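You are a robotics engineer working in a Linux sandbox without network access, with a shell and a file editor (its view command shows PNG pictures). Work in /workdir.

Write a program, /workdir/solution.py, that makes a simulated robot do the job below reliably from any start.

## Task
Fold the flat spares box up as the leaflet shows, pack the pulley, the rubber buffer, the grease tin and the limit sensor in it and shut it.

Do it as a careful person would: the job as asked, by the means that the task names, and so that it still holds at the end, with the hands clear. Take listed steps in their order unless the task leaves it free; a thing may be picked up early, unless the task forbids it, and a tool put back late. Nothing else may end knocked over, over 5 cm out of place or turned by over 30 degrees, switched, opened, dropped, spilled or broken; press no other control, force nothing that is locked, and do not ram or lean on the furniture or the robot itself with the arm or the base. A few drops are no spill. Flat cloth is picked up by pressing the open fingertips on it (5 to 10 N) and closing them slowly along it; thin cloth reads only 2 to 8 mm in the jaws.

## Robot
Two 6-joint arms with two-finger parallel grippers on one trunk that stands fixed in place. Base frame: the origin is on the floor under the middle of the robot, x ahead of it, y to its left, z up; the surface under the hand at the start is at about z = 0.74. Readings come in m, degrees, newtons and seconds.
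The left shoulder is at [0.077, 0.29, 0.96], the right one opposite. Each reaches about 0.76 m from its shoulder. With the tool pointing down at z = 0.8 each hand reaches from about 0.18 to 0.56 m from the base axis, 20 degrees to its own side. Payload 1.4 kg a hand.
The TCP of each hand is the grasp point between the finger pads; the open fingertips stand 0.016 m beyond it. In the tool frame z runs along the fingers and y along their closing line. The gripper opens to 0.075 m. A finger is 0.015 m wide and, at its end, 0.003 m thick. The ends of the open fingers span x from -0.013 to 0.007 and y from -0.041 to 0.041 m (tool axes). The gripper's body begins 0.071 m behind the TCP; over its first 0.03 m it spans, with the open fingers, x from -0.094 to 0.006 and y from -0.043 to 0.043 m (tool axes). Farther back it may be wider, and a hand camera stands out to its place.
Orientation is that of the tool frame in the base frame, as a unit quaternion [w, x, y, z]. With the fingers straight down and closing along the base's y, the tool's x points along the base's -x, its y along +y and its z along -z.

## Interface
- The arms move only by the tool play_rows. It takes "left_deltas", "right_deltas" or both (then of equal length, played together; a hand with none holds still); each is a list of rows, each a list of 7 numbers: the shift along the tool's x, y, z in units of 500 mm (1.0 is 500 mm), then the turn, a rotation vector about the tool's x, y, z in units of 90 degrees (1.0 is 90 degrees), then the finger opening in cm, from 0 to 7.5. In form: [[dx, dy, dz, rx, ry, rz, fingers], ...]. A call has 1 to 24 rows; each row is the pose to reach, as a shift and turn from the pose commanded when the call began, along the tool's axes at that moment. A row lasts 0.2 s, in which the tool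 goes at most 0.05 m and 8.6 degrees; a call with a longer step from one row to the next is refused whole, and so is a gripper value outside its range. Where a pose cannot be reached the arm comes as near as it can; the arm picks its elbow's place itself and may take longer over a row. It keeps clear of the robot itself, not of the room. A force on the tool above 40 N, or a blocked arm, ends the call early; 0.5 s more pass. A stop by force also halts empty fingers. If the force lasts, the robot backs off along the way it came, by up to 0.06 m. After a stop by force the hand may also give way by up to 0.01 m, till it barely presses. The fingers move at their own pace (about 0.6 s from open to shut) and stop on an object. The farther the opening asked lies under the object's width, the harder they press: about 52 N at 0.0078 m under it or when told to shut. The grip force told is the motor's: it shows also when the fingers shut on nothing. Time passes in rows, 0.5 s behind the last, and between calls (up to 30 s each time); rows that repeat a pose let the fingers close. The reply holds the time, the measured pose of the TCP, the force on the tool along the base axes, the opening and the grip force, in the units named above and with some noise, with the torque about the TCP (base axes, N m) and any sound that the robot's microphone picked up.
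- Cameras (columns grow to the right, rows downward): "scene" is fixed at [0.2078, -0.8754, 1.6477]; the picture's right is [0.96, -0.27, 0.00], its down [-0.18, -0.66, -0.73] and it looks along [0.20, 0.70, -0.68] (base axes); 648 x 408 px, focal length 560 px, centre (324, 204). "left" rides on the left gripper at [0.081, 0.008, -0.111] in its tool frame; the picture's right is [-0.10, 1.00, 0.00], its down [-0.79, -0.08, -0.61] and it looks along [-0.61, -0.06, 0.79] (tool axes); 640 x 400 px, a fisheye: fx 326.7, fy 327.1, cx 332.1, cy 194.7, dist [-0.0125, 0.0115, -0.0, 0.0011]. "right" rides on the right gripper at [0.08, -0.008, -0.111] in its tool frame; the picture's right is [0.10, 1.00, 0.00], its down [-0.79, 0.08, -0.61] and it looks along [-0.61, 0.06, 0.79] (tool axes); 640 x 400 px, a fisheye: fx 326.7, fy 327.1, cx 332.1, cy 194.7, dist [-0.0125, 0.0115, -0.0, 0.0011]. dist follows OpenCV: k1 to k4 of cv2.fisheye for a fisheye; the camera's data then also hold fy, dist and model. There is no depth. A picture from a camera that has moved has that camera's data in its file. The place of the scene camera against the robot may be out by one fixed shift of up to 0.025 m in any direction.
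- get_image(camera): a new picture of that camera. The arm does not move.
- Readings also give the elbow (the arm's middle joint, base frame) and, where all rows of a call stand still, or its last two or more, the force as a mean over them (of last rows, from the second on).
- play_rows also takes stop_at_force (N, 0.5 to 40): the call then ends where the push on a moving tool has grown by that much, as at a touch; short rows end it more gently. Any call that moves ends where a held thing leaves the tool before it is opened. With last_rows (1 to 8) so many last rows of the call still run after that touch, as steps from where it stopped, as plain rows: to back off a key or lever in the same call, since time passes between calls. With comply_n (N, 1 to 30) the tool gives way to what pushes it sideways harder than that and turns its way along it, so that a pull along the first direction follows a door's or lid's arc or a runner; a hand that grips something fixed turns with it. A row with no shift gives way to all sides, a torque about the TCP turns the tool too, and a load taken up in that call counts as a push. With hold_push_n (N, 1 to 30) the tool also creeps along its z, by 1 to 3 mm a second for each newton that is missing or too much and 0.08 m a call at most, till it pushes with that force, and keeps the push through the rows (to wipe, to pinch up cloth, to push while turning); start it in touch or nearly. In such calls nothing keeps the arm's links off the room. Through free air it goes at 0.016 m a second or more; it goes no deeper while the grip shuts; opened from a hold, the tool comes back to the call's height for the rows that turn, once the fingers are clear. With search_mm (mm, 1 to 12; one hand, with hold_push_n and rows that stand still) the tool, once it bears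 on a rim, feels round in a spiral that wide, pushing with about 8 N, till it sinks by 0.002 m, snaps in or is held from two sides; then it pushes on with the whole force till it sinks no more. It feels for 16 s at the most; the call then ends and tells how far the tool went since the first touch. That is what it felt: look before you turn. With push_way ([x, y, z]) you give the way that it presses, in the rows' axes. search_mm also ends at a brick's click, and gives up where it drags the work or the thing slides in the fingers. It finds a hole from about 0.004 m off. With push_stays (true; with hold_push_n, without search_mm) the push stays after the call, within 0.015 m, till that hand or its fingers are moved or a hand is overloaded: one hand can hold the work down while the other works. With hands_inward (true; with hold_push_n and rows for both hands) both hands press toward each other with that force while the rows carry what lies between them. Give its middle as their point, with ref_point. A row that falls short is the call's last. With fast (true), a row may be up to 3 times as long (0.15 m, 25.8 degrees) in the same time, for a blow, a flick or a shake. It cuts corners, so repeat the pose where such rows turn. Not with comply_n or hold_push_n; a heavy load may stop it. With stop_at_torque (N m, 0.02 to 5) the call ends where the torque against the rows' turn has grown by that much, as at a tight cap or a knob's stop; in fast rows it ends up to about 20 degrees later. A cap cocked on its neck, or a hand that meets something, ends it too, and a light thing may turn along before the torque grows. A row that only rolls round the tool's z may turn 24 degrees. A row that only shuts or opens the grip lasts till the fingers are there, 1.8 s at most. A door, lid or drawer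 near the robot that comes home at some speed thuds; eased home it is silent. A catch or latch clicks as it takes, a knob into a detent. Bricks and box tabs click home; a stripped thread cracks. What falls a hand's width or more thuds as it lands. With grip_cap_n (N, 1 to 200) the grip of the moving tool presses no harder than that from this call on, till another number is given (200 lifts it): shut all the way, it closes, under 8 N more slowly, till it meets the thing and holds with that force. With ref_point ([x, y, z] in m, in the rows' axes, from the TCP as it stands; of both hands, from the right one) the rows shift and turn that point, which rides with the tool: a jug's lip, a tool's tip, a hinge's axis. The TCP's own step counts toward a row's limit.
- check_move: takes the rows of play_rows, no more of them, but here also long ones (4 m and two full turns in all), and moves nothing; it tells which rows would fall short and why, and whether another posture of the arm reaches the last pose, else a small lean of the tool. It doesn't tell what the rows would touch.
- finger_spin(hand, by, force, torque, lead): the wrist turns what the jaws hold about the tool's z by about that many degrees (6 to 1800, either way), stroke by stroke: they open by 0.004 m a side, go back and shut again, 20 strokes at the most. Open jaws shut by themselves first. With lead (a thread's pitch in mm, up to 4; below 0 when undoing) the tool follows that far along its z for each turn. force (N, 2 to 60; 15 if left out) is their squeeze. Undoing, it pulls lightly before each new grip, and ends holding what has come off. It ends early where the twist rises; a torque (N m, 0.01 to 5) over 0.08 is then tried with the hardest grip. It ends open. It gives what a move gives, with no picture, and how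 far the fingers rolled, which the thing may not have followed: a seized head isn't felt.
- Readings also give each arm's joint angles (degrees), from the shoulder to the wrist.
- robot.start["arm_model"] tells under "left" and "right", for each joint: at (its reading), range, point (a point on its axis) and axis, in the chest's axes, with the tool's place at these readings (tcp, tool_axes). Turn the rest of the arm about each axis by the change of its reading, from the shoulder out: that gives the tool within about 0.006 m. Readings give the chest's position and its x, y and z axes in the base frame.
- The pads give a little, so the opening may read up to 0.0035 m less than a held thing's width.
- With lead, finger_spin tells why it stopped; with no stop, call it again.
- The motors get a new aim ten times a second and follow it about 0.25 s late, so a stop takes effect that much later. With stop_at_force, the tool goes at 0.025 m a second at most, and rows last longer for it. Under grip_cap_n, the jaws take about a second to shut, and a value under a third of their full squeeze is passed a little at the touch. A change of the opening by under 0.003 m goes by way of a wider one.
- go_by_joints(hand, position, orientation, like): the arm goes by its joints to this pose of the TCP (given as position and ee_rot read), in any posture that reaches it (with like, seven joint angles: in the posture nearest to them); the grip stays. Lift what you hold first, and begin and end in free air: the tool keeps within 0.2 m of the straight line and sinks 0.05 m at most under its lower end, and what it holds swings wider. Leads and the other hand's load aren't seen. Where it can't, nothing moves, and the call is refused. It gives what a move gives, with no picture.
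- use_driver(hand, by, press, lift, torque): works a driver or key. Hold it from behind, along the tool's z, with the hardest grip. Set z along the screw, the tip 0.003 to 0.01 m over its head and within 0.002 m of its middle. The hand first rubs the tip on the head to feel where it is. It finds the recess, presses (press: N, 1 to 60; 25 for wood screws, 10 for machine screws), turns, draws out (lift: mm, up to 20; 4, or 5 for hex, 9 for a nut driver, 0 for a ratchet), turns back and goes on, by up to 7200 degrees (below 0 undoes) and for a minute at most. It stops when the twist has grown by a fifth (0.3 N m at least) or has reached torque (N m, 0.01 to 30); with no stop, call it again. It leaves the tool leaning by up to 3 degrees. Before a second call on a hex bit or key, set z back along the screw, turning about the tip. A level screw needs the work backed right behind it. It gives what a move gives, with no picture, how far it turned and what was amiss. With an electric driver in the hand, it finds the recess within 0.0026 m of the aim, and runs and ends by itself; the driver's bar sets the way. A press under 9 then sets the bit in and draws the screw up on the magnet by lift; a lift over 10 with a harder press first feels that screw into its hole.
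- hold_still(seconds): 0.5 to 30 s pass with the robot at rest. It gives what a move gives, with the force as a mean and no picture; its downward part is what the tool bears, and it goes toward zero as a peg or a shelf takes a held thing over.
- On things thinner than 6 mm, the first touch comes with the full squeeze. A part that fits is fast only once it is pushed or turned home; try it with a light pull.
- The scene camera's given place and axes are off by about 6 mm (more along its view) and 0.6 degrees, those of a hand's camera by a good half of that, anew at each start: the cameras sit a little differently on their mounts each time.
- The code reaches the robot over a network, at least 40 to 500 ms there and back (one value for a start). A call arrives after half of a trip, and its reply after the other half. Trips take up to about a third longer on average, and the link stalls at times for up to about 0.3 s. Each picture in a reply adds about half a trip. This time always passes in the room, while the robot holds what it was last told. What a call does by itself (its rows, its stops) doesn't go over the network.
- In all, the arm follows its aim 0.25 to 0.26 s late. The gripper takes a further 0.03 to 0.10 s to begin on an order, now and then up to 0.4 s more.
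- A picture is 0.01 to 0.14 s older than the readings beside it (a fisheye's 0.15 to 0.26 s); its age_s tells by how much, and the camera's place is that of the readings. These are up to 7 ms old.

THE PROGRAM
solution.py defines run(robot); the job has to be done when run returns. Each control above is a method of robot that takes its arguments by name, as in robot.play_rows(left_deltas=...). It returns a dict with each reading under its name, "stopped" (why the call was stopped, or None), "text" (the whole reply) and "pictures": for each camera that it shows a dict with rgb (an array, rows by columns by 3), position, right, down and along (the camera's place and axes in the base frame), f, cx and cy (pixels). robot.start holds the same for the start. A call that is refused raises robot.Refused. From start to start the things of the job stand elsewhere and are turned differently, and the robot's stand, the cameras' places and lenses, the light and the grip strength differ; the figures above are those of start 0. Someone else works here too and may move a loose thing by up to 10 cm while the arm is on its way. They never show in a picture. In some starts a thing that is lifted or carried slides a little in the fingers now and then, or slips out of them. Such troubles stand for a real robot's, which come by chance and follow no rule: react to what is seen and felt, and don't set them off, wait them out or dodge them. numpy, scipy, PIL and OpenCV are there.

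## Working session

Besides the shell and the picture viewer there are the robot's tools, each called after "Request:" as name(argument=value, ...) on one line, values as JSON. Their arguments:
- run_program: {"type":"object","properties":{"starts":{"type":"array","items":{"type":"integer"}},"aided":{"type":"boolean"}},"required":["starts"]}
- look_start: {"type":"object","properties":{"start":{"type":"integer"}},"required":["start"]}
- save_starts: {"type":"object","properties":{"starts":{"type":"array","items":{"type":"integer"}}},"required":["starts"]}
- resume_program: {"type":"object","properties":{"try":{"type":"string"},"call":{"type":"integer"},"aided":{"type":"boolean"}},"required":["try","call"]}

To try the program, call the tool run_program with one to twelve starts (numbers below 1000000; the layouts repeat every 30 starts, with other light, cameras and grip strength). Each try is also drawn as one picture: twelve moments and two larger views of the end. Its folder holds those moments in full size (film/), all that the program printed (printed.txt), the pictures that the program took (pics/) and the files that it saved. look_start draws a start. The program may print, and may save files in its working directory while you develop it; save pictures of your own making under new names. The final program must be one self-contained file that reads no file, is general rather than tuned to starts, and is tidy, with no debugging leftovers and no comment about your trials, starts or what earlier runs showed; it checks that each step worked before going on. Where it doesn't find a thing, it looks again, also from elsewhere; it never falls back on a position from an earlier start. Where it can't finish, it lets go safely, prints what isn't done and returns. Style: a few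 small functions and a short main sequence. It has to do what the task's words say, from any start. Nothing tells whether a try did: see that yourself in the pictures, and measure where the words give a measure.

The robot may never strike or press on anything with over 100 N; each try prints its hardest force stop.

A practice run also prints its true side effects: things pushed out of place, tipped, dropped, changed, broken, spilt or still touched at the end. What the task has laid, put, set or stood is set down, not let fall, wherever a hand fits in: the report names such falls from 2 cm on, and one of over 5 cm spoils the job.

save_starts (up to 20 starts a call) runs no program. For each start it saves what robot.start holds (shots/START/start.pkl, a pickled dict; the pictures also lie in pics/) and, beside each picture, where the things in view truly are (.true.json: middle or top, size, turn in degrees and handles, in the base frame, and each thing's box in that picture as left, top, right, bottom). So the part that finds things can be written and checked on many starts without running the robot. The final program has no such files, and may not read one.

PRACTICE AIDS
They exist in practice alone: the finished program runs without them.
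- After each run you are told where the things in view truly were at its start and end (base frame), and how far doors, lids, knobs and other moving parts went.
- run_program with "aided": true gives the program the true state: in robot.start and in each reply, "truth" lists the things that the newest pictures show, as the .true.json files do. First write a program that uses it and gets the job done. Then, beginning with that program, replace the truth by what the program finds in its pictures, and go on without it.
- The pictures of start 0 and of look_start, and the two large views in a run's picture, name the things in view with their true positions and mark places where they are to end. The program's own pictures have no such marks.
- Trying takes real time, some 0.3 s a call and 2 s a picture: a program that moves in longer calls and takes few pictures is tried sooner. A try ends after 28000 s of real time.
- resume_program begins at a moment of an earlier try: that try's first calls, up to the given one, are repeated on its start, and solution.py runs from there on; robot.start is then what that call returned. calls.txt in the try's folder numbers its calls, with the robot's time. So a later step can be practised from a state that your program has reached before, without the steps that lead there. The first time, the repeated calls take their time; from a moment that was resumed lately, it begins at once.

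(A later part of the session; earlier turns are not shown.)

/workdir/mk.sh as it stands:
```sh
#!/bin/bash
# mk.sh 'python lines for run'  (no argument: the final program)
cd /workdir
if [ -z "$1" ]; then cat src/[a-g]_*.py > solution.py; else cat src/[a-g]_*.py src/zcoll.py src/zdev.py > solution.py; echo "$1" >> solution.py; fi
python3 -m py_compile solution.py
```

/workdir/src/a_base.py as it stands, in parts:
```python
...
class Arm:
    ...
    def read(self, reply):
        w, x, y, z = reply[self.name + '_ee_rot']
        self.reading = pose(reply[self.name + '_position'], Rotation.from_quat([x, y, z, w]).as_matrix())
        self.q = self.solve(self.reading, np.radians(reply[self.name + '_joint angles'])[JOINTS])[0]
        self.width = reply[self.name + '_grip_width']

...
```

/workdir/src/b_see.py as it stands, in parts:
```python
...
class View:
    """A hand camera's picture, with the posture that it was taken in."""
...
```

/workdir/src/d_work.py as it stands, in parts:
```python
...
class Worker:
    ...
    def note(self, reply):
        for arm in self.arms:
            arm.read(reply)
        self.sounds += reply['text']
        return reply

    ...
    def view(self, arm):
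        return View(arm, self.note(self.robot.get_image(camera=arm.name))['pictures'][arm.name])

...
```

```bash
cd /workdir && cat src/f_fold.py src/g_shut.py
```

```text
# ---------------------------------------------------------------- holding and sliding the box

def lies_at(box, goal):
    off = inv(goal) @ box.pose
    return norm(off[:2, 3]) < .009 and abs(bearing(off[:, 0])) < 3.5


def drag_blank(bot, goal):
    """Slides the flat blank with the fingertips of both hands."""
    spots, start = {bot.left: (0, .1, CARD), bot.right: (0, -.15, CARD)}, bot.box.pose
    forces = dict.fromkeys(spots, -13 * UP)

    def way(arm, place):
        return Way(pose(apply(place, spots[arm])) @ DOWN, 0, forces[arm], 2)

    bot.move({arm: [raised(arm.way, .02), raised(way(arm, start), .04)] for arm in spots})
    bot.move({arm: [raised(way(arm, start), -.001), way(arm, start)] for arm in spots}, speed=.06)
    bot.move({arm: [way(arm, between(start, goal, share)) for share in np.linspace(0, 1, 6)[1:]] for arm in spots})
    for _ in range(3):
        for arm in spots:
            forces[arm] = forces[arm] + 400 * (way(arm, goal).tip - arm.tip())[:3, 3] * (1 - UP)
        bot.move({arm: [way(arm, goal)] for arm in spots})
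    rest = {arm: Way(shift(*arm.tip()[:2, 3], TABLE + CARD) @ DOWN, 0, -5 * UP, 2) for arm in spots}
    bot.move({arm: [way, Way(way.tip, rows=2), raised(way, .09)] for arm, way in rest.items()})
    bot.box.state[:3] = *goal[:2, 3], bearing(goal[:, 0])
    for arm in spots:
        bot.look(arm)


def place_blank(bot):
    """Brings the blank square before the robot, with table all round it for the fingers."""
    goal = pose(nearest_room(bot.free & (GRID[..., 0] > .18), np.array([.32, .03]), .14, .12, .3, .195))
    clear_way(bot, goal)
    insist('the blank could not be slid into place', lambda: lies_at(bot.box, goal), lambda: drag_blank(bot, goal))


def hold_down(bot, arm, place, lean, force):
    def way():
        return Way(bot.box.pose @ shift(*place) @ rx(lean) @ DOWN, 0, -force * UP, 3)

    bot.go(arm, backed(way(), .07))
    bot.look(arm)
    bot.move({arm: [backed(way(), .02), raised(way(), -.001), raised(way(), -.001), way()]}, speed=.08)


def let_up(bot, arm):
    bot.move({arm: [Way(arm.way.tip, rows=2), backed(arm.way, .07)]}, settle=0)


def wall_grip(place, height, opening):
    return Way(place @ shift(0, .073, height) @ DOWN, opening)


def slide_box(bot, goal):
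    """Takes the box by its front wall and slides it; the left hand keeps hold."""
    arm = bot.left
    bot.go(arm, wall_grip(bot.box.pose, .08, .04))
    bot.look(arm)
    bot.move({arm: [wall_grip(bot.box.pose, .06, .04), wall_grip(bot.box.pose, .025, .04)]})
    bot.move({arm: [wall_grip(bot.box.pose, .025, 0)]}, settle=3, grip_cap_n=25)
    bot.move({arm: [wall_grip(goal, .025, 0)]}, speed=.1, settle=2)
    bot.box.state[:3] = *goal[:2, 3], bearing(goal[:, 0])


def release_wall(bot):
    free = Way(bot.left.way.tip, .04, rows=3)
    bot.hover(bot.left, [free, raised(free, .06)], grip_cap_n=200)
    bot.look(bot.left)


# ---------------------------------------------------------------- folding

# How a hand works on a panel: its place along the crease, its turn and roll, how far the edge is pried up, the
# crease's moment, how far the panel is bent, and the angles between which it has to come to rest.
Fold = namedtuple('Fold', 'along turn roll pried moment top least most')
FOLDS = {
    'inner wall': Fold(0, 0, 0, 44, 0, 0, 0, 0),
    'far side': Fold(-.044, 0, -17, 30, .2, 150, 62, 80),
    'near side': Fold(.044, 180, 17, 30, .2, 150, 62, 80),
    'far wing': Fold(.038, 180, 24, 30, .26, 168, 84, 96),
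    'near wing': Fold(-.038, 0, -24, 30, .26, 168, 84, 96),
    'flap': Fold(0, 180, 0, 30, .125, 110, 45, 65),
}


def fold_frame(box, name):
    return box.pose @ CREASES[name] @ shift(x=FOLDS[name].along)


def outer_finger(box, name, y, z, lead, opening):
    """The hand's pose with its outer fingertip at (y, z) from a crease, and lower than the inner one by `lead`."""
    fold = FOLDS[name]
    return fold_frame(box, name) @ shift(0, y, z) @ rx(-lead) @ shift(y=-opening / 2) @ ry(fold.roll) @ rz(fold.turn) @ DOWN


def over_panel(box, name):
    """From where the lifted edge of a panel shows against the table."""
    return Way(outer_finger(box, name, PANELS[name].length + .008, .05, 0, .06) @ shift(x=.035), .06)


def pry(bot, arm, name, lead):
    """Pinches a flat panel lightly between its edge and its crease and tips it up. Gives the excess of the grip's width."""
    box, fold, length = bot.box, FOLDS[name], PANELS[name].length
    opening = min(.075, length + .028)
    touch = Way(outer_finger(box, name, length + .008, -CARD / 2, lead, opening), opening)
    press = touch._replace(force=-17 * UP, rows=2)
    bot.hover(arm, [raised(touch, .02)], grip_cap_n=10)
    bot.move({arm: [touch, press]}, speed=.06)
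    bot.move({arm: [press._replace(grip=0, rows=1)]}, settle=2)
    width = arm.width
    if -.008 < width - length < .012:
        frame = fold_frame(box, name)
        pivot = frame @ shift(0, length - width - .001, CARD / 2)
        start = frame @ shift(y=length - width / 2) @ rx(-np.degrees(CARD / width)) @ ry(fold.roll) @ rz(fold.turn) @ DOWN
        bot.move({arm: [Way(pivot @ rx(angle) @ inv(pivot) @ start, 0, -13 * UP) for angle in np.linspace(0, fold.pried, 6)[1:]]})
    free = Way(arm.way.tip, min(.075, arm.width + .014), rows=2)
    bot.hover(arm, [free._replace(force=.7 * arm.way.force, rows=1), free, raised(free, .025), over_panel(box, name)],
              grip_cap_n=200)
    bot.look(arm, {name: 8})
    return width - length


def lift_edge(bot, arm, name):
    """Pries until a fingertip fits under the edge; a grip that ends too wide or too narrow corrects the hand's tilt."""
    lead = 4.4
    bot.go(arm, over_panel(bot.box, name))
    bot.look(arm, {name: bot.box[name]})
    for _ in range(10):
        if bot.box[name] > (5.5 if name == 'inner wall' else 7.5):
            return
        lead += np.clip(160 * (pry(bot, arm, name, lead) + .0025), -2, 2)
    raise Unfinished(f'the edge of the {name} could not be lifted')


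def sweep(bot, arm, name):
    """Gets a fingertip under the lifted edge and bends the panel far past upright, since card springs back."""
    box, fold, length, start = bot.box, FOLDS[name], PANELS[name].length, bot.box[name]
    bite, opening = np.clip(length * sin(start), .003, .011), .05

    def at(y, z, lead, force=(0, 0, 0), rows=1):
        return Way(outer_finger(box, name, y, z, lead, opening), opening, fold_frame(box, name)[:3, :3] @ force, rows)

    def way(angle, back=0., up=0., push=1):
        outward, onward = rx(angle)[:3, 1], rx(angle)[:3, 2]
        moment = fold.moment * np.interp(angle, [0, 20, 90], [0, .65, .8]) * np.clip((angle - start) / 15, 0, 1)
        force = onward * moment / length - outward * np.interp(angle, [20, 50, 80], [6, 4, 0])
        return at(length * cos(angle) + CARD / 2 * sin(angle) + back,
                  length * sin(angle) - np.interp(angle, [start, max(60, start + 1)], [bite, .012]) + up,
                  np.interp(angle, [60, 120], [8, 3]), force * push)

    bot.hover(arm, [way(start, .007, .025, 0)])
    bot.braced(arm, [way(start, .007, -.001, 0), way(start, 0, -.001, 0), way(start, 0, -.001)._replace(rows=2)], speed=.06)
    bot.braced(arm, [way(angle) for angle in np.linspace(start, 90, 11)[1:]])
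    if fold.top < 120:
        bot.braced(arm, [way(97), way(fold.top - 6)], settle=2)
        bot.braced(arm, [way(90, push=0), way(70, push=0), way(55, .006, .035, 0)])
    else:
        y, z, push = -.6 * length, .52 * length, .83 * fold.moment / length
        ways = [at(-.3 * length, .66 * length, 4, (0, -1.3 * push, -1), 2)]
        for _ in range(3):
            bot.braced(arm, ways + [at(y, z, 3, (0, -push, -3), 2)])
            lag = (inv(fold_frame(box, name)) @ arm.tip())[1, 3] + opening / 2 - y
            ways, push = [], push + np.clip(300 * lag, -3, 3)
            if lag < .004:
                break
        low = y * np.tan(np.radians(fold.top)) + CARD / 2
        bot.braced(arm, [at(y, z, 3, (0, -push, -3), 2), at(y, low, 3, (0, -.6 * push, -9), 4)], settle=2)
        bot.braced(arm, [at(y, z, 3, rows=3), at(0, .7 * length, 5, rows=2), at(.012, length + .025, 5)])
    bot.look(arm, {name: (fold.least + fold.most) / 2})


def raise_panel(bot, arm, name):
    def act():
        if bot.box[name] < 40:
            lift_edge(bot, arm, name)
        sweep(bot, arm, name)

    insist(f'the {name} is not up', lambda: bot.box[name] > FOLDS[name].least, act, 4)


def fold_sides(bot):
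    """The inner wall's edge is pried up first, while there is still room for the hand."""
    hold_down(bot, bot.right, (0, -.16, CARD), 15, 14)
    lift_edge(bot, bot.left, 'inner wall')
    let_up(bot, bot.right)
    hold_down(bot, bot.right, (-.008, -.052, CARD), 21, 20)
    for name in ('far side', 'near side'):
        raise_panel(bot, bot.left, name)
    let_up(bot, bot.right)


def push_ear(bot, arm, name):
    """Takes an ear round with the closed fingers; its side gives way a little."""
    box, side, start = bot.box, PANELS[name].parent, bot.box[name]
    far, front = 1 if 'far' in name else -1, 1 if 'front' in name else -1

    def way(angle, back=0., up=0., push=1):
        ear = box.crease(name, {side: np.interp(angle, [30, 110], [box[side], 88])}) @ rx(angle)
        tip = pose(apply(ear, (far * .002, .036, -.0063 - back)) + up * UP, box.pose[:3, :3]) @ rx(-10 * front) @ rz(20 * front)
        return Way(tip @ DOWN, 0, ear[:3, 2] * push * np.clip((angle - start) / 20, 0, 1))

    bot.go(arm, way(start, .018, .05, 0))
    bot.look(arm, {side: box[side]})
    bot.move({arm: [way(start, .018, 0, 0)] + [way(angle) for angle in np.linspace(start, 138, 11)]}, speed=.1, settle=2)
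    bot.hover(arm, [way(angle, push=0) for angle in (120, 105, 90)] + [way(90, .004, .06, 0)], speed=.1)
    bot.look(arm, {name: 70, side: box[side] - 3})


def fold_ears(bot):
    def fold_pair(arm, end):
        for name in (f'far {end} ear', f'near {end} ear'):
            insist(f'the {name} is not in', lambda: bot.box[name] > 52, lambda: push_ear(bot, arm, name))

    bot.park(bot.right)
    hold_down(bot, bot.left, (0, .055, CARD), -18, 14)
    fold_pair(bot.right, 'back')
    let_up(bot, bot.left)
    bot.go(bot.left, Way(bot.box.pose @ shift(.09, .12, .09) @ rx(-10) @ DOWN))
    hold_down(bot, bot.right, (0, -.03, CARD), 15, 18)
    fold_pair(bot.left, 'front')


def wall_edge(wall, roll):
    """The inner wall's edge and the way it folds, in the frame of the front wall's crease; `roll` is over both upper creases."""
    inner = rx(wall) @ shift(y=.0471) @ rx(roll / 2) @ shift(y=.0069) @ rx(roll / 2)
    return apply(inner, (0, .0458, -CARD / 2)), inner[:3, 2]


def raise_front_wall(bot):
    """Curls the front wall up from its free edge."""
    box, arm, opening = bot.box, bot.left, .025

    def way(wall, roll, back=0., up=0., push=1):
        frame, (edge, onward), slope = box.crease('front wall'), wall_edge(wall, roll), wall + roll
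        bite = np.clip(wall_edge(*start)[0][2], .003, .011)
        force = onward * np.interp(roll - start[1], [0, 25], [0, 2.4]) - rx(slope)[:3, 1] * np.interp(slope, [40, 100, 130], [4, 2, 0])
        tip = pose(edge - bite * rx(max(slope, 70))[:3, 1] + (0, back, up)) @ rx(-np.interp(slope, [60, 150], [20, 8]))
        return Way(frame @ tip @ shift(y=-opening / 2) @ DOWN, opening, frame[:3, :3] @ force * push)

    start = box['front wall'], 2 * box['inner wall']
    bot.go(arm, way(*start, .02, .05, 0))
    bot.look(arm, {'inner wall': box['inner wall']})
    start = box['front wall'], 2 * box['inner wall']
    bot.braced(arm, [way(*start, .012, .02, 0), way(*start, .012, -.001, 0), way(*start, 0, -.001, 0),
                     way(*start, 0, -.001)._replace(rows=2)], speed=.06)
    curl = [(start[0] + 1, start[1] + 8), (3, 32), (5, 45), (7, 60), (10, 75), (15, 90), (25, 100), (40, 102), (55, 100)]
    bot.braced(arm, [way(*angles) for angles in curl if sum(angles) > sum(start)], speed=.1)
    bot.braced(arm, [way(*angles, push=0) for angles in ((50, 80), (40, 60), (30, 45))] + [way(25, 40, .02, .04, 0)])
    bot.look(arm, {'front wall': 25, 'inner wall': 22})


def pinch_side(bot, name):
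    """The right hand sets a side upright and holds it. Gives the way points to let go by."""
    arm, far = bot.right, 1 if 'far' in name else -1

    def way(out, height, opening, rows=1):
        return Way(bot.box.pose @ shift(far * (.0715 + out), -.05, height) @ ry(-2 * far) @ rx(22) @ rz(90) @ DOWN, opening, rows=rows)

    bot.go(arm, way(.006, .075, .045))
    bot.move({arm: [way(.006, .022, .045)]}, speed=.1)
    bot.move({arm: [way(0, .022, 0, 3)]}, settle=2, grip_cap_n=25)
    return [way(.003, .022, .04, 2), way(.003, .075, .04)]


def roll_inner_wall(bot):
    """Stands the front wall up, rolls the inner wall over the ears and pinches the two together."""
    box, arm = bot.box, bot.left
    frame, start = box.crease('front wall'), (box['front wall'], 2 * box['inner wall'])

    def way(wall, roll, lean, opening=None, back=0., up=0., push=1., rows=1):
        (edge, onward), slope = wall_edge(wall, roll), wall + roll
        finger = edge - .011 * rx(max(slope, 75))[:3, 1] + (0, np.interp(slope, [120, 180], [.003, 0]) + back, up)
        opening = opening or (CARD / 2 - finger[1]) / cos(lean)
        force = onward * push * np.interp(slope, [50, 80, 120, 160, 200, 230], [0, 1.2, 1.5, 2.8, 2.8, 0])
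        return Way(frame @ pose(finger) @ rx(-lean) @ shift(y=opening / 2) @ DOWN, opening, frame[:3, :3] @ force, rows)

    def astride(opening, height, rows=2):
        return Way(frame @ shift(0, (CARD - opening) / 2, height - CARD / 2) @ DOWN, opening, rows=rows)

    bot.go(arm, way(*start, 25, .06, .025, .03, 0))
    bot.braced(arm, [way(*start, 25, .06, .015, 0, 0)] + [way(*angles, 25, .055) for angles in np.linspace(start, (78, 65), 5)], speed=.08)
    bot.braced(arm, [way(82, 78, 24, .05, push=1.4), way(86, 88, 22, .045, push=2, rows=2)], speed=.06)
    let_up(bot, bot.right)
    bot.move({bot.right: pinch_side(bot, 'far side')}, grip_cap_n=200)
    release = pinch_side(bot, 'near side')
    bot.move({arm: [way(90, roll, lean, rows=2) for roll, lean in ((95, 21), (105, 18), (120, 13), (135, 7))]
              + [astride(.034, .012), astride(.034, .003)]}, speed=.06)
    bot.move({arm: [astride(.011, .003, 4), Way(astride(.011, .003).tip)]}, settle=2, grip_cap_n=30)
    bot.move({bot.right: release, arm: [astride(.011, .003)._replace(grip=.03), astride(.03, .08)]}, grip_cap_n=200)
    bot.park(bot.right)
    bot.look(arm, {'front wall': 90, 'inner wall': 90, **{name: 90 for name in PANELS if 'side' in name or 'front ear' in name}})


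def seat_tabs(bot):
    """Presses on the wall's top till the tabs click into their slots."""
    top = Way(bot.box.pose @ shift(0, .07, .051) @ rz(-90) @ DOWN)
    bot.go(bot.left, raised(top, .025))
    bot.move({bot.left: [top] + [Way(top.tip, 0, -force * UP, 3) for force in (6, 14, 22)]}, speed=.06)
    bot.hover(bot.left, [top._replace(rows=2), raised(top, .05)])
    bot.look(bot.left)


def fold_front(bot):
    box = bot.box
    insist('the front wall is not up', lambda: box['front wall'] + 2 * box['inner wall'] > 50, lambda: raise_front_wall(bot))
    roll_inner_wall(bot)
    seat_tabs(bot)


def fold_lid_flaps(bot):
    """The tuck flap is bent less than the wings: its spring against the front wall is what keeps the lid shut."""
    slide_box(bot, pose(nearest_room(bot.free & (GRID[..., 0] > .2), np.array([bot.box['x'], .11]), .125, .1, .3, .095)))
    release_wall(bot)
    hold_down(bot, bot.left, (0, -.15, CARD), -30, 18)
    for name in ('far wing', 'near wing', 'flap'):
        raise_panel(bot, bot.right, name)
    let_up(bot, bot.left)
    bot.park(bot.right)


def crease_back_ear(bot, name):
    """Now that the sides are fast, bends a back ear right over so that it stays square."""
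    box, arm, start = bot.box, bot.right, bot.box[name]

    def way(angle, back=0., up=0., push=1):
        ear = box.crease(name) @ rx(angle)
        place = apply(ear, (0, .04, -CARD / 2 - np.interp(angle, [90, 170], [.004, .008]) - back)) + up * UP
        return Way(pose(place, box.pose[:3, :3]) @ rx(22) @ ry(-22 if 'far' in name else 0) @ DOWN, 0,
                   ear[:3, 2] * push * np.interp(angle, [start, 150, 170], [0, 1.2, 2.5]))

    bot.go(arm, way(start, .015, .05, 0))
    bot.look(arm)
    bot.move({arm: [way(start, .015, 0, 0)] + [way(angle) for angle in np.linspace(start, 174, 9)]}, speed=.1, settle=2)
    bot.hover(arm, [way(angle, push=0) for angle in (153, 131, 110)] + [way(110, .004, .05, 0)], speed=.1)
    bot.look(arm, {name: 90})


def ready_to_pack(bot):
    slide_box(bot, pose(nearest_room(bot.free, np.array([.335, 0]), .08, .08, .28, .1)))
    for name in ('far back ear', 'near back ear'):
        crease_back_ear(bot, name)
    bot.park(bot.right)
    release_wall(bot)


# ---------------------------------------------------------------- shutting the lid

def lid_frame(back, lid):
    """The lid in the frame of the back wall's crease."""
    return rx(back) @ shift(y=.0471) @ rx(lid)


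def lift_lid(bot):
    """Lifts the lid by its flap and lowers it again, so that it stays a little off the table."""
    box, arm = bot.box, bot.right

    def way(back, lid, tilt, opening=0., pull=0, rows=1):
        frame = box.crease('back wall')
        tip = pose(apply(lid_frame(back, lid), (0, .143, 0))) @ rx(tilt) @ shift(z=.02) @ rz(180) @ DOWN
        return Way(frame @ tip, opening, (frame @ rx(back))[:3, 1] * pull, rows)

    bot.go(arm, raised(way(box['back wall'], box['lid'], 0, .04), .045))
    bot.look(arm)
    start = box['back wall'], box['lid'], 0
    bot.move({arm: [raised(way(*start, .04), .025), way(*start, .04)]})
    bot.move({arm: [way(*start)]}, settle=3, grip_cap_n=20)
    bot.move({arm: [way(*angles, pull=1) for angles in ((8, 2, 10), (18, 4, 20), (28, 6, 26), (38, 8, 26), (48, 10, 22))]
              + [way(34, 8, 25), way(20, 4, 20)]}, speed=.1)
    bot.hover(arm, [way(16, 3, 15, .06, rows=3), raised(way(16, 3, 10, .06), .05)], grip_cap_n=200)
    bot.look(arm, {'back wall': 12})


def on_lid(box, slope, reach, opening=.02, force=(0, 0, 0), rows=1, lean=42, back=89):
    """The right hand's outer finger on the sloping lid, `reach` from its crease."""
    finger = apply(lid_frame(back, 180 - slope - back), (0, reach, -CARD / 2))
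    tip = box.crease('back wall') @ pose(finger) @ rx(-lean) @ shift(y=-opening / 2) @ rz(180) @ DOWN
    return Way(tip, opening, box.pose[:3, :3] @ force, rows)


def on_flap(box, slope, angle, reach=.024, out=0., push=0., rows=1):
    """The left hand's closed fingers on the outside of the flap."""
    crease = box.crease('back wall')
    flap = crease @ lid_frame(89, 91 - slope) @ shift(y=.143) @ rx(angle)
    place = apply(flap, (0, reach, -CARD / 2 - .0035 * abs(sin(angle - slope - 38)) - out))
    return Way(pose(place, crease[:3, :3]) @ rx(38) @ rz(180) @ DOWN, 0, flap[:3, 2] * push, rows)


def swing_lid(bot):
    """Takes the back wall and the lid over with a finger under the lid's end, then holds the lid near its crease."""
    box, arm = bot.box, bot.right
    frame, start = box.crease('back wall'), (box['back wall'], box['lid'])

    def way(back, lid, away=0., bite=.032, push=.8):
        panel = lid_frame(back, lid)
        finger = apply(panel, (0, .143, -CARD / 2)) + (0, away, 0) - bite * rx(max(back + lid, 50))[:3, 1]
        return Way(frame @ pose(finger) @ rx(-40) @ shift(y=-.0375) @ rz(180) @ DOWN, .075, (frame @ panel)[:3, 2] * push)

    bot.hover(arm, [way(*start, .04, -.03, 0), way(*start, .016, .03, 0)])
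    arc = [(start[0] + 8, start[1] + 2), (45, 5), (60, 7), (77, 9), (88, 16), (90, 26), (90, 38), (90, 48)]
    bot.move({arm: [way(*angles) for angles in arc]}, speed=.1)
    bot.move({arm: [on_lid(box, 35, .108, .04, lean=45, back=90), on_lid(box, 30, .105, lean=45, back=90),
                    on_lid(box, 30, .055)]}, speed=.08)


def tuck_flap(bot):
    """The left hand bends the flap in behind the front wall while the right one presses the lid down."""
    box, left, right = bot.box, bot.left, bot.right

    def lid(slope, push, press, rows, back=89):
        return on_lid(box, slope, .055, force=(0, push, -press), rows=rows, back=back)

    wall = left.way.tip
    bot.hover(left, [Way(wall, rows=2), Way(shift(0, .01, .004) @ wall), Way(shift(0, .045, .02) @ wall)])
    bot.move({right: [lid(19, 0, 2, 3)]}, speed=.06)
    bot.look(left, {'back wall': 89, 'lid': 70})
    bot.hover(left, [on_flap(box, 19, 57, out=.025)])
    bot.move({left: [on_flap(box, 19, angle, push=push) for angle, push in ((57, 0), (75, 1.4), (95, 3), (112, 4.2))],
              right: [lid(19, 0, 2, 4), lid(19, 3, 4, 4)]}, speed=.04, settle=2)
    bot.move({left: [on_flap(box, 9, 109, .017, push=5, rows=6)], right: [lid(9, 4, 9, 6)]}, speed=.04, settle=2)
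    flap = left.way.tip
    bot.move({left: [Way(shift(0, .012, .004) @ flap, rows=2), Way(shift(0, .06, .04) @ flap)], right: [lid(8, 1, 4, 3)]}, speed=.06)
    bot.move({right: [lid(0, 3, 9, 4, 90)]}, speed=.06, settle=2)
    bot.hover(right, [raised(right.way, .07)], speed=.05)
    bot.look(left, {'back wall': 88, 'lid': 93, 'flap': 85})


def shut(bot):
    box = bot.box
    bot.park(bot.right)
    hold_down(bot, bot.left, (0, .072, .0497), -46, 9)
    insist('the lid could not be lifted', lambda: box['back wall'] + box['lid'] > 7, lambda: lift_lid(bot))
    swing_lid(bot)
    tuck_flap(bot)


# ---------------------------------------------------------------- the job

def let_go(bot):
    """Eases off, opens a little and takes both hands up and aside."""
    bot.move({arm: [Way(arm.way.tip, arm.width + .01, rows=3), raised(Way(arm.way.tip, arm.width + .01), .06)]
              for arm in bot.arms}, grip_cap_n=200)
    for arm in bot.arms:
        bot.park(arm)


STEPS = [survey, place_blank, fold_sides, fold_ears, fold_front, fold_lid_flaps, ready_to_pack, pack, shut]


def run(robot):
    bot = Worker(robot)
    for number, step in enumerate(STEPS):
        try:
            step(bot)
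        except (Unfinished, robot.Refused) as trouble:
            print(f'Stopped: {trouble}. Not done:', ', '.join(left.__name__.replace('_', ' ') for left in STEPS[number:]))
            break
    let_go(bot)
```

```bash
cd /workdir && cat src/zdev.py; cat mont.py; cat show.sh; ls runs | tail -5; ls
```

```text
# ======== development
import pickle,sys,time,traceback,os
np.set_printoptions(formatter={'float':lambda v:f'{v:.0f}'},linewidth=250)
TN={k:'flat spares box '+k.replace('far','left').replace('near','right').replace('wing','lid wing').replace('flap','lid flap') for k in PANELS if k!='base'}
SH={k:''.join(w[0] for w in k.split()).upper() if ' ' in k else k for k in PANELS}
SH.update({'front wall':'front','far wing':'Fwing','near wing':'Nwing','back wall':'back','inner wall':'inner','wall top':'top'})
class D: calls=0; out=None; truth={}; fresh={}; gauge=np.zeros(3); mingap=(1,''); looks=[]; fix=False; bot=None; verbose=0
def P(*a): print(D.calls,*a,file=D.out,flush=True)
def caller(depth=2):
    f=sys._getframe(depth)
    while f.f_code.co_name in ('move','hover','go','braced','park','dmove','dlook','look','<lambda>','act','call','note'): f=f.f_back
    return f.f_code.co_name
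class Proxy:
    def __init__(s,r): s.r=r; s.start=r.start; s.Refused=r.Refused
    def __getattr__(s,n):
        def call(**kw):
            D.calls+=1
            try: rep=getattr(s.r,n)(**kw)
            except s.r.Refused as e: P('  ! refused',n,str(e)[:150]); raise
            if n=='go_by_joints': P('  ! resync',kw['hand'])
            if n=='get_image':
                D.fresh={t['name']:t for t in rep.get('truth',[])}; D.truth.update(D.fresh)
            D.reply=rep
            for l in rep['text'].split('\n'):
                if l.strip() and 'joints allow' not in l and not l.startswith(('t:','left_','right_','chest','stops so')): P('  !',caller(),l[:170])
            b=D.bot
            if b and n!='get_image':
                g=gap(*[spheres(a,a.q+a.unread(a.weight(a.q)),a.width) for a in b.arms])
                if g[0]<.006: P(f'  ~ gap {g[0]*1000:.0f} {g[1]}')
            return rep
        return call
def true_angles():
    a={k:D.fresh[n]['now'] for k,n in TN.items() if n in D.fresh}
    if 'inner wall' in a and 'wall top' in a: a['inner wall']=(a['inner wall']+a['wall top'])/2
    else: a.pop('inner wall',None)
    a.pop('wall top',None); return a
def true_pose():
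    t=D.fresh.get('flat spares box')
    return None if t is None else np.array([*t['centre'][:2],(t['yaw']+360)%360-180])
_track=Tracker.track
def dtrack(s,view,moved):
    tip=lambda: (inv(s.box.pose)@view.arm.hand(view.q,view.weight)@TIP)[:3,3]
    rec=dict(call=D.calls,tag=caller(),state=s.state.copy(),spread=s.spread.copy(),postures=dict(s.postures),arm=view.arm.name,q=view.q,width=view.width,moved=dict(moved),true=true_angles(),pose=true_pose(),lens={k:v for k,v in view.lens.items() if k!='rgb'})
    before=tip(); t=time.process_time(); ok=_track(s,view,moved); t=time.process_time()-t; rec['after']=s.state.copy()
    with open('looks.pkl','ab') as f: pickle.dump(rec,f)
    tr=rec['true']; b=s.box
    ang=' '.join(f"{SH[k]}={b[k]:.0f}"+(f"({tr[k]:.0f})" if k in tr else '') for k in STATE[3:] if k in moved or k in tr and abs(tr[k]-b[k])>5)
    tp=rec['pose']; e='' if tp is None else (b.state[:3]-tp-D.gauge)*[1000,1000,1]
    P(rec['tag'],view.arm.name[0],('' if ok else 'LOST ')+f'{s.agreement(view):.2f}',f'd{(tip()-before)*1000}',ang,f'e{e}' if tp is not None and (abs(e).max()>3.5 or D.verbose) else '',f'slow{t:.1f}' if t>1.2 else '')
    if D.fix:
        for k in tr:
            if abs(tr[k]-b[k])>9: b[k]=tr[k]; P('  FIX',k)
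    return ok
Tracker.track=dtrack
_pry=pry
def pry(bot,arm,name,lead):
    e=_pry(bot,arm,name,lead); P(f'   pry {name} lead {lead:.1f} excess {e*1000:.1f}'); return e
_move=Worker.move
def dmove(s,plans,*a,**kw):
    r=_move(s,plans,*a,**kw); c=caller()
    if D.verbose is True or D.verbose and c in D.verbose:
        for arm in list(plans)[:2]:
            P('    .',c,arm.name[0],(inv(s.box.pose)@arm.tip())[:3,3]*1000,'lag',(arm.way.tip-arm.tip())[:3,3]*1000,f'w{arm.width*1000:.1f}','F',np.array(D.reply.get(arm.name+'_mean force',D.reply[arm.name+'_force'])))
    return r
Worker.move=dmove
_pick=pick_up
def pick_up(bot,name):
    r=_pick(bot,name); t=D.truth.get(name)
    P('pick',name,r and f'{r[0].name} h{r[1]:.0f} lean{r[2]} w{r[0].width*1000:.1f}','err',t and (bot.parts[name].place[:2]-t['centre'][:2]-D.gauge[:2])*1000); return r
_carry=carry
def carry(bot,name,*a):
    r=_carry(bot,name,*a); P('carry',name,r); return r
def save(bot,tag):
    arms=[{k:v for k,v in a.__dict__.items() if k!='errors'} for a in bot.arms]
    for a in arms: a['way']=tuple(a['way'])
    pickle.dump(dict(state=bot.tracker.state,spread=bot.tracker.spread,postures=bot.tracker.postures,arms=arms,parts={k:tuple(v) for k,v in bot.parts.items()},free=bot.free,calls=D.calls,gauge=D.gauge,truth=D.truth),open(tag+'.pkl','wb'))
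    P('== SAVE',tag,bot.box.state[:3]*[1000,1000,1],f'cpu {time.process_time():.0f}')
def restore(robot,path):
    d=pickle.load(open(path,'rb')); bot=Worker.__new__(Worker); bot.robot=robot; t=bot.tracker=Tracker()
    t.state[:]=d['state']; t.spread=d['spread']; t.postures=d['postures']; bot.box=t.box; bot.arms=[]
    for a,sl in zip(d['arms'],Tracker.ARMS.values()):
        arm=Arm.__new__(Arm); arm.__dict__.update(a); arm.way=Way(*a['way']); arm.errors=t.state[sl]; bot.arms.append(arm)
    bot.left,bot.right=bot.arms; bot.parts={k:Sighting(*v) for k,v in d['parts'].items()}; bot.free=d['free']; bot.sounds=''
    D.calls=d['calls']; D.gauge=d['gauge']; D.truth=d['truth']; return bot
def after_survey(bot):
    t=D.truth.get('flat spares box')
    if t: D.gauge=bot.box.state[:3]-[*t['centre'][:2],(t['yaw']+360)%360-180]
    P('gauge',D.gauge*[1000,1000,1],{k.split()[-1]:((v.place[:2]-D.truth[k]['centre'][:2]-D.gauge[:2])*1000,round(float(v.score),2)) for k,v in bot.parts.items() if k in D.truth},'edge',GRID[bot.free>0][:,0].min().round(3))
    cv2.imwrite('free.png',bot.free[::-1,::-1]*255)
def dev(robot,steps=None,resume=None):
    D.out=open('out.txt','w'); robot=Proxy(robot); D.truth={t['name']:t for t in robot.start.get('truth',[])}
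    if resume:
        import glob
        f=[f for f in glob.glob(f'/workdir/runs/{resume[0]:03d}_*/{resume[1]}.pkl') if f.split('/')[-2].split('_')[1]==os.getcwd().split('_')[-1]]
        bot=restore(robot,(f or glob.glob(f'/workdir/runs/{resume[0]:03d}_*/{resume[1]}.pkl'))[0])
        steps=steps or STEPS[[s.__name__ for s in STEPS].index(resume[1])+1:]
    else: bot=Worker(robot); pickle.dump({k:v for k,v in robot.start.items() if k!='pictures'},open('start.pkl','wb'))
    D.bot=bot
    try:
        for st in steps or STEPS:
            st(bot)
            if st is survey: after_survey(bot)
            save(bot,st.__name__)
        P('DONE')
    except (Unfinished,robot.Refused) as e: P('UNFINISHED',e)
    except Exception: P('CRASH',traceback.format_exc()[-500:]); return
    let_go(bot)
_view=Worker.view
def dview(s,arm):
    v=_view(s,arm)
    with open('views.pkl','ab') as f: pickle.dump(dict(call=D.calls,tag=caller(),arm=arm.name,q=v.q,width=v.width,state=s.tracker.state.copy(),truth=D.fresh,lens={k:x for k,x in v.lens.items() if k!='rgb'}),f)
    return v
Worker.view=dview
import sys,glob,cv2,numpy as np
# mont.py run cols scale [pattern ...]
run=glob.glob(f'runs/{int(sys.argv[1]):03d}_*')[0]; cols=int(sys.argv[2]); sc=float(sys.argv[3])
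fs=[f for f in sorted(glob.glob(run+'/pics/*.png')) if '/000_' not in f]
if len(sys.argv)>4:
    sel=[]
    for a in sys.argv[4:]:
        if ':' in a: sel+=fs[slice(*[int(x) if x else None for x in a.split(':')])]
        else: sel.append(fs[int(a)])
    fs=sel
ims=[]
for f in fs:
    im=cv2.imread(f)[:400,:640]
    im=(255*(im/255.)**.75).astype(np.uint8)
    im=cv2.resize(im,None,fx=sc,fy=sc,interpolation=cv2.INTER_AREA if sc<1 else cv2.INTER_CUBIC)
    cv2.putText(im,f.split('/')[-1][:-4],(3,14),0,.5,(0,255,255),1); ims.append(im)
while len(ims)%cols: ims.append(ims[0]*0)
cv2.imwrite('v/a.png',np.vstack([np.hstack(ims[i:i+cols]) for i in range(0,len(ims),cols)]))
#!/bin/bash
for d in /workdir/runs/$(printf %03d $1)_*; do echo "== ${d##*/}"; grep -v "${2:-xxxx}" $d/out.txt | sed 's/ B\[/ [/' | cut -c1-${3:-170}; tail -3 $d/printed.txt | cut -c1-200; done
051_start26
052_start26
053_start0
054_start0
054_start26
__pycache__
cal.pkl
cal0.npy
coll.py
core.py
dev.py
exp.py
fake.py
fit0.py
fit1.py
fit2.py
fit3.py
fit4.py
fit5.py
fit6.py
geo.py
items.py
lay.py
lib.py
mk.sh
mont.py
mounts.pkl
old
pics
runs
seq.py
sh2.sh
shots
show.sh
solution.py
src
start0
stiff.py
t1.py
t2.py
t3.py
t4.py
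tips0.py
tips1.py
util.py
v
views.pkl
views2.pkl
```

```bash
cd /workdir && python3 - <<'E'
import re
p='src/d_work.py'; s=open(p).read()
s=s.replace("View(arm, self.note(self.robot.get_image(camera=arm.name))['pictures'][arm.name])","View(arm, self.robot.get_image(camera=arm.name)['pictures'][arm.name])")
open(p,'w').write(s)
p='src/zdev.py'; s=open(p).read()
s=s.replace("if l.strip() and 'joints allow' not in l","if l.strip() and n!='get_image' and 'joints allow' not in l")
open(p,'w').write(s)
E
cat runs/054_start0/out.txt | cut -c1-200 | tail; ./mk.sh 'def run(robot): D.fix=True; dev(robot)'
```

```text
    return View(arm, self.note(self.robot.get_image(camera=arm.name))['pictures'][arm.name])
                     ~~~~~~~~~^^^^^^^^^^^^^^^^^^^^^^^^^^^^^^^^^^^^^^^
  File "solution.py", line 606, in note
    arm.read(reply)
    ~~~~~~~~^^^^^^^
  File "solution.py", line 123, in read
    w, x, y, z = reply[self.name + '_ee_rot']
                 ~~~~~^^^^^^^^^^^^^^^^^^^^^^^
KeyError: 'left_ee_rot'
```

Request:
run_program(starts=[26,0], aided=true)

```text
start 26: the program ran to its end; ended at 184 s after 94 calls; force stops 1, the hardest at 40 N; side effects: none; picture: runs/055_start26/film.png
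truly, at the start (base frame, m): flat spares box middle [0.351, 0.028, 0.741], turned 170.0 degrees; pulley middle [0.55, 0.185, 0.749], turned 179.0 degrees; flat spares box inside top [0.351, 0.027, 0.743], turned 170.0 degrees; rubber buffer middle [0.567, -0.119, 0.749], turned -114.0 degrees; grease tin middle [0.558, 0.03, 0.749], turned -34.0 degrees; limit sensor middle [0.595, 0.126, 0.748], turned 98.0 degrees; flat spares box back wall middle [0.333, -0.07, 0.741], turned to -0.0 degrees (shut 90.0, open 0.0); flat spares box lid middle [0.316, -0.164, 0.741], turned to 0.0 degrees (shut 90.0, open 0.0); flat spares box right lid wing middle [0.232, -0.152, 0.741], turned to 0.0 degrees (shut 90.0, open 0.0); flat spares box right back ear middle [0.24, -0.053, 0.741], turned to 0.0 degrees (shut 90.0, open 0.0); flat spares box left lid wing middle [0.399, -0.182, 0.741], turned to 0.0 degrees (shut 90.0, open 0.0); flat spares box left back ear middle [0.427, -0.086, 0.741], turned to 0.0 degrees (shut 90.0, open 0.0); flat spares box inner wall middle [0.378, 0.18, 0.741], turned to 0.0 degrees (shut 90.0, open 0.0); flat spares box wall top middle [0.373, 0.154, 0.741], turned to -0.0 degrees (shut 90.0, open 0.0); flat spares box right front ear middle [0.276, 0.146, 0.741], turned to -0.0 degrees (shut 90.0, open 0.0); flat spares box lid flap middle [0.3, -0.253, 0.741], turned to 0.0 degrees (shut 90.0, open 0.0)
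truly, at the end (base frame, m): flat spares box middle [0.254, -0.028, 0.741], turned -130.0 degrees; pulley middle [0.55, 0.185, 0.749], turned 179.0 degrees; flat spares box inside top [0.255, -0.029, 0.743], turned -130.0 degrees; rubber buffer middle [0.567, -0.119, 0.749], turned -114.0 degrees; grease tin middle [0.558, 0.03, 0.749], turned -34.0 degrees; limit sensor middle [0.595, 0.126, 0.748], turned 98.0 degrees; flat spares box right lid wing middle [0.351, -0.221, 0.742], turned to 0.5 degrees (shut 90.0, open 0.0); flat spares box right back ear middle [0.269, -0.165, 0.742], turned to 1.1 degrees (shut 90.0, open 0.0); flat spares box lid middle [0.403, -0.154, 0.742], turned to -0.1 degrees (shut 90.0, open 0.0); flat spares box back wall middle [0.33, -0.093, 0.742], turned to 0.1 degrees (shut 90.0, open 0.0); flat spares box lid flap middle [0.472, -0.212, 0.742], turned to 0.4 degrees (shut 90.0, open 0.0); flat spares box left front ear middle [0.231, 0.103, 0.76], turned to 0.2 degrees (shut 90.0, open 0.0); white guide roller middle [0.375, 0.39, 0.746], turned -90.0 degrees; flat spares box right side middle [0.192, -0.101, 0.742], turned to 0.3 degrees (shut 90.0, open 0.0); orange bridge bar middle [0.3, 0.43, 0.744], turned 0.0 degrees; flat spares box left lid wing middle [0.46, -0.091, 0.742], turned to 0.2 degrees (shut 90.0, open 0.0)
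truly, parts that move: flat spares box back wall turns from 90 (shut) to 0 (open) degrees: -0 at the start, -0.1 to 2.3 on the way, 0.1 at the end; flat spares box lid turns from 90 (shut) to 0 (open) degrees: 0 at the start, -0.3 to 0.1 on the way, -0.1 at the end; flat spares box right lid wing turns from 90 (shut) to 0 (open) degrees: 0 at the start, 0 to 0.6 on the way, 0.5 at the end; flat spares box right back ear turns from 90 (shut) to 0 (open) degrees: 0 at the start, 0 to 2.1 on the way, 1.1 at the end; flat spares box left lid wing turns from 90 (shut) to 0 (open) degrees: 0 at the start, 0 to 0.3 on the way, 0.2 at the end; flat spares box left back ear turns from 90 (shut) to 0 (open) degrees: 0 at the start, -4.3 to 0.5 on the way, -1.3 at the end; flat spares box inner wall turns from 90 (shut) to 0 (open) degrees: 0 at the start, 0 to 45.6 on the way, 19.2 at the end; flat spares box wall top turns from 90 (shut) to 0 (open) degrees: -0 at the start, -1.4 to 4.7 on the way, 0.3 at the end

start 0: the program ran to its end; ended at 11 s after 12 calls; force stops 0; side effects: none; picture: runs/055_start0/film.png
truly, at the start (base frame, m): flat spares box middle [0.3, 0.023, 0.741], turned -171.0 degrees; pulley middle [0.557, 0.098, 0.749], turned -125.0 degrees; flat spares box inside top [0.3, 0.021, 0.743], turned -171.0 degrees; rubber buffer middle [0.478, -0.052, 0.749], turned 93.0 degrees; grease tin middle [0.465, 0.067, 0.749], turned 170.0 degrees; limit sensor middle [0.547, 0.019, 0.748], turned -104.0 degrees; flat spares box lid middle [0.331, -0.17, 0.741], turned to 0.0 degrees (shut 90.0, open 0.0); flat spares box back wall middle [0.316, -0.076, 0.741], turned to -0.0 degrees (shut 90.0, open 0.0); flat spares box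 right lid wing middle [0.248, -0.187, 0.741], turned to 0.0 degrees (shut 90.0, open 0.0); flat spares box front wall middle [0.283, 0.122, 0.741], turned to -0.0 degrees (shut 90.0, open 0.0); flat spares box wall top middle [0.279, 0.148, 0.741], turned to -0.0 degrees (shut 90.0, open 0.0); flat spares box inner wall middle [0.275, 0.175, 0.741], turned to 0.0 degrees (shut 90.0, open 0.0); flat spares box right back ear middle [0.222, -0.091, 0.741], turned to 0.0 degrees (shut 90.0, open 0.0); flat spares box left front ear middle [0.377, 0.139, 0.741], turned to -0.0 degrees (shut 90.0, open 0.0); flat spares box left lid wing middle [0.416, -0.159, 0.741], turned to 0.0 degrees (shut 90.0, open 0.0); flat spares box left back ear middle [0.41, -0.06, 0.741], turned to 0.0 degrees (shut 90.0, open 0.0)
truly, at the end (base frame, m): flat spares box middle [0.3, 0.023, 0.741], turned -171.0 degrees; pulley middle [0.557, 0.098, 0.749], turned -125.0 degrees; flat spares box inside top [0.3, 0.021, 0.743], turned -171.0 degrees; rubber buffer middle [0.478, -0.052, 0.749], turned 93.0 degrees; grease tin middle [0.465, 0.067, 0.749], turned 170.0 degrees; limit sensor middle [0.547, 0.019, 0.748], turned -104.0 degrees; flat spares box left front ear middle [0.377, 0.139, 0.741], turned to -0.0 degrees (shut 90.0, open 0.0); flat spares box left lid wing middle [0.416, -0.159, 0.741], turned to 0.0 degrees (shut 90.0, open 0.0); flat spares box lid middle [0.331, -0.17, 0.741], turned to 0.0 degrees (shut 90.0, open 0.0); flat spares box left back ear middle [0.41, -0.06, 0.741], turned to 0.0 degrees (shut 90.0, open 0.0); flat spares box back wall middle [0.316, -0.076, 0.741], turned to -0.0 degrees (shut 90.0, open 0.0); flat spares box wall top middle [0.279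, 0.148, 0.741], turned to -0.0 degrees (shut 90.0, open 0.0); flat spares box lid flap middle [0.346, -0.259, 0.741], turned to 0.0 degrees (shut 90.0, open 0.0); flat spares box front wall middle [0.283, 0.122, 0.741], turned to -0.0 degrees (shut 90.0, open 0.0); flat spares box inner wall middle [0.275, 0.175, 0.741], turned to 0.0 degrees (shut 90.0, open 0.0); white guide roller middle [0.4, 0.29, 0.746], turned -90.0 degrees
truly, parts that move: flat spares box lid turns from 90 (shut) to 0 (open) degrees: 0 at the start, 0 to 0 on the way, 0 at the end; flat spares box back wall turns from 90 (shut) to 0 (open) degrees: -0 at the start, -0 to -0 on the way, -0 at the end; flat spares box right lid wing turns from 90 (shut) to 0 (open) degrees: 0 at the start, 0 to 0 on the way, 0 at the end; flat spares box front wall turns from 90 (shut) to 0 (open) degrees: -0 at the start, -0 to -0 on the way, -0 at the end; flat spares box wall top turns from 90 (shut) to 0 (open) degrees: -0 at the start, -0 to -0 on the way, -0 at the end; flat spares box inner wall turns from 90 (shut) to 0 (open) degrees: 0 at the start, 0 to 0 on the way, 0 at the end; flat spares box right back ear turns from 90 (shut) to 0 (open) degrees: 0 at the start, 0 to 0 on the way, 0 at the end; flat spares box left front ear turns from 90 (shut) to 0 (open) degrees: -0 at the start, -0 to -0 on the way, -0 at the end
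```

```bash
cd /workdir && ./show.sh 55
```

```text
== 055_start0
12 CRASH solution.py", line 458, in agreement
    inside, outside = (pixels(view.card, uv + normals * step) for step in (-2.5, 2.5))
    ^^^^^^^^^^^^^^^
  File "solution.py", line 458, in <genexpr>
    inside, outside = (pixels(view.card, uv + normals * step) for step in (-2.5, 2.5))
                       ~~~~~~^^^^^^^^^^^^^^^^^^^^^^^^^^^^^^^^
  File "solution.py", line 308, in pixels
    places = np.float32(uv).reshape(len(uv), -1, 2)
ValueError: cannot reshape array of size 0 into shape (0,newaxis,2)

== 055_start26
12 gauge [4 -6 -1] {'tin': (array([-3, -2]), 0.56), 'sensor': (array([2, -6]), 0.41), 'buffer': (array([-3, -4]), 0.46), 'pulley': (array([-3, -2]), 0.36)} edge 0.18
12 == SAVE survey [355 22 -11] cpu 5
20 drag_blank l 0.98 d[7 0 -1]  e[4 -1 1] 
21 drag_blank r 0.99 d[0 -0 -1]   
21 == SAVE place_blank [330 30 1] cpu 5
23 hold_down r 0.99 d[1 1 -0]   
26 lift_edge l 0.97 d[-3 -1 1] inner=-1(1) e[4 -1 0] 
32 pry l 0.96 d[-0 1 -0] inner=1(3) e[4 -2 1] 
32    pry inner wall lead 4.4 excess -1.1
38 pry l 0.97 d[-0 1 0] inner=8(9) e[4 -3 1] 
38    pry inner wall lead 4.6 excess -2.3
41 hold_down r 0.99 d[4 -1 0]   
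44 lift_edge l 0.92 d[-3 -1 0] FS=-1(0) e[4 -1 1] 
50 pry l 0.94 d[-1 1 0] FS=6(7)  
50    pry far side lead 4.4 excess -0.2
53   ! pry stopped in row 1 (left hand): the force on the tool passed its limit at 40 N (the readings are from after the stop); the commanded pose is now the measured one
56   ! resync left
57 pry l 0.93 d[-1 0 -0] FS=11(10) e[5 -2 0] 
57    pry far side lead 4.8 excess -2.3
64 sweep l LOST 0.00 d[-0 0 -0] FS=71(21) e[46 17 -21] 
64   FIX far side
66 lift_edge l 0.88 d[67 -39 0] FS=21(21)  
73 sweep l 0.91 d[38 -12 -1] FS=45(45) e[6 -1 -0] 
80 sweep l 0.95 d[28 -8 -2] FS=54(45) e[3 11 -0] 
87   ! sweep left hand out of reach, approached as far as the arm can: row 6 (row 6: the arm would meet the robot's body; short by 0.006 m and 1.0 degrees)
90 sweep l 0.97 d[3 1 1] FS=58(52) e[2 7 -1] 
90 UNFINISHED the far side is not up
93   ! resync left
```

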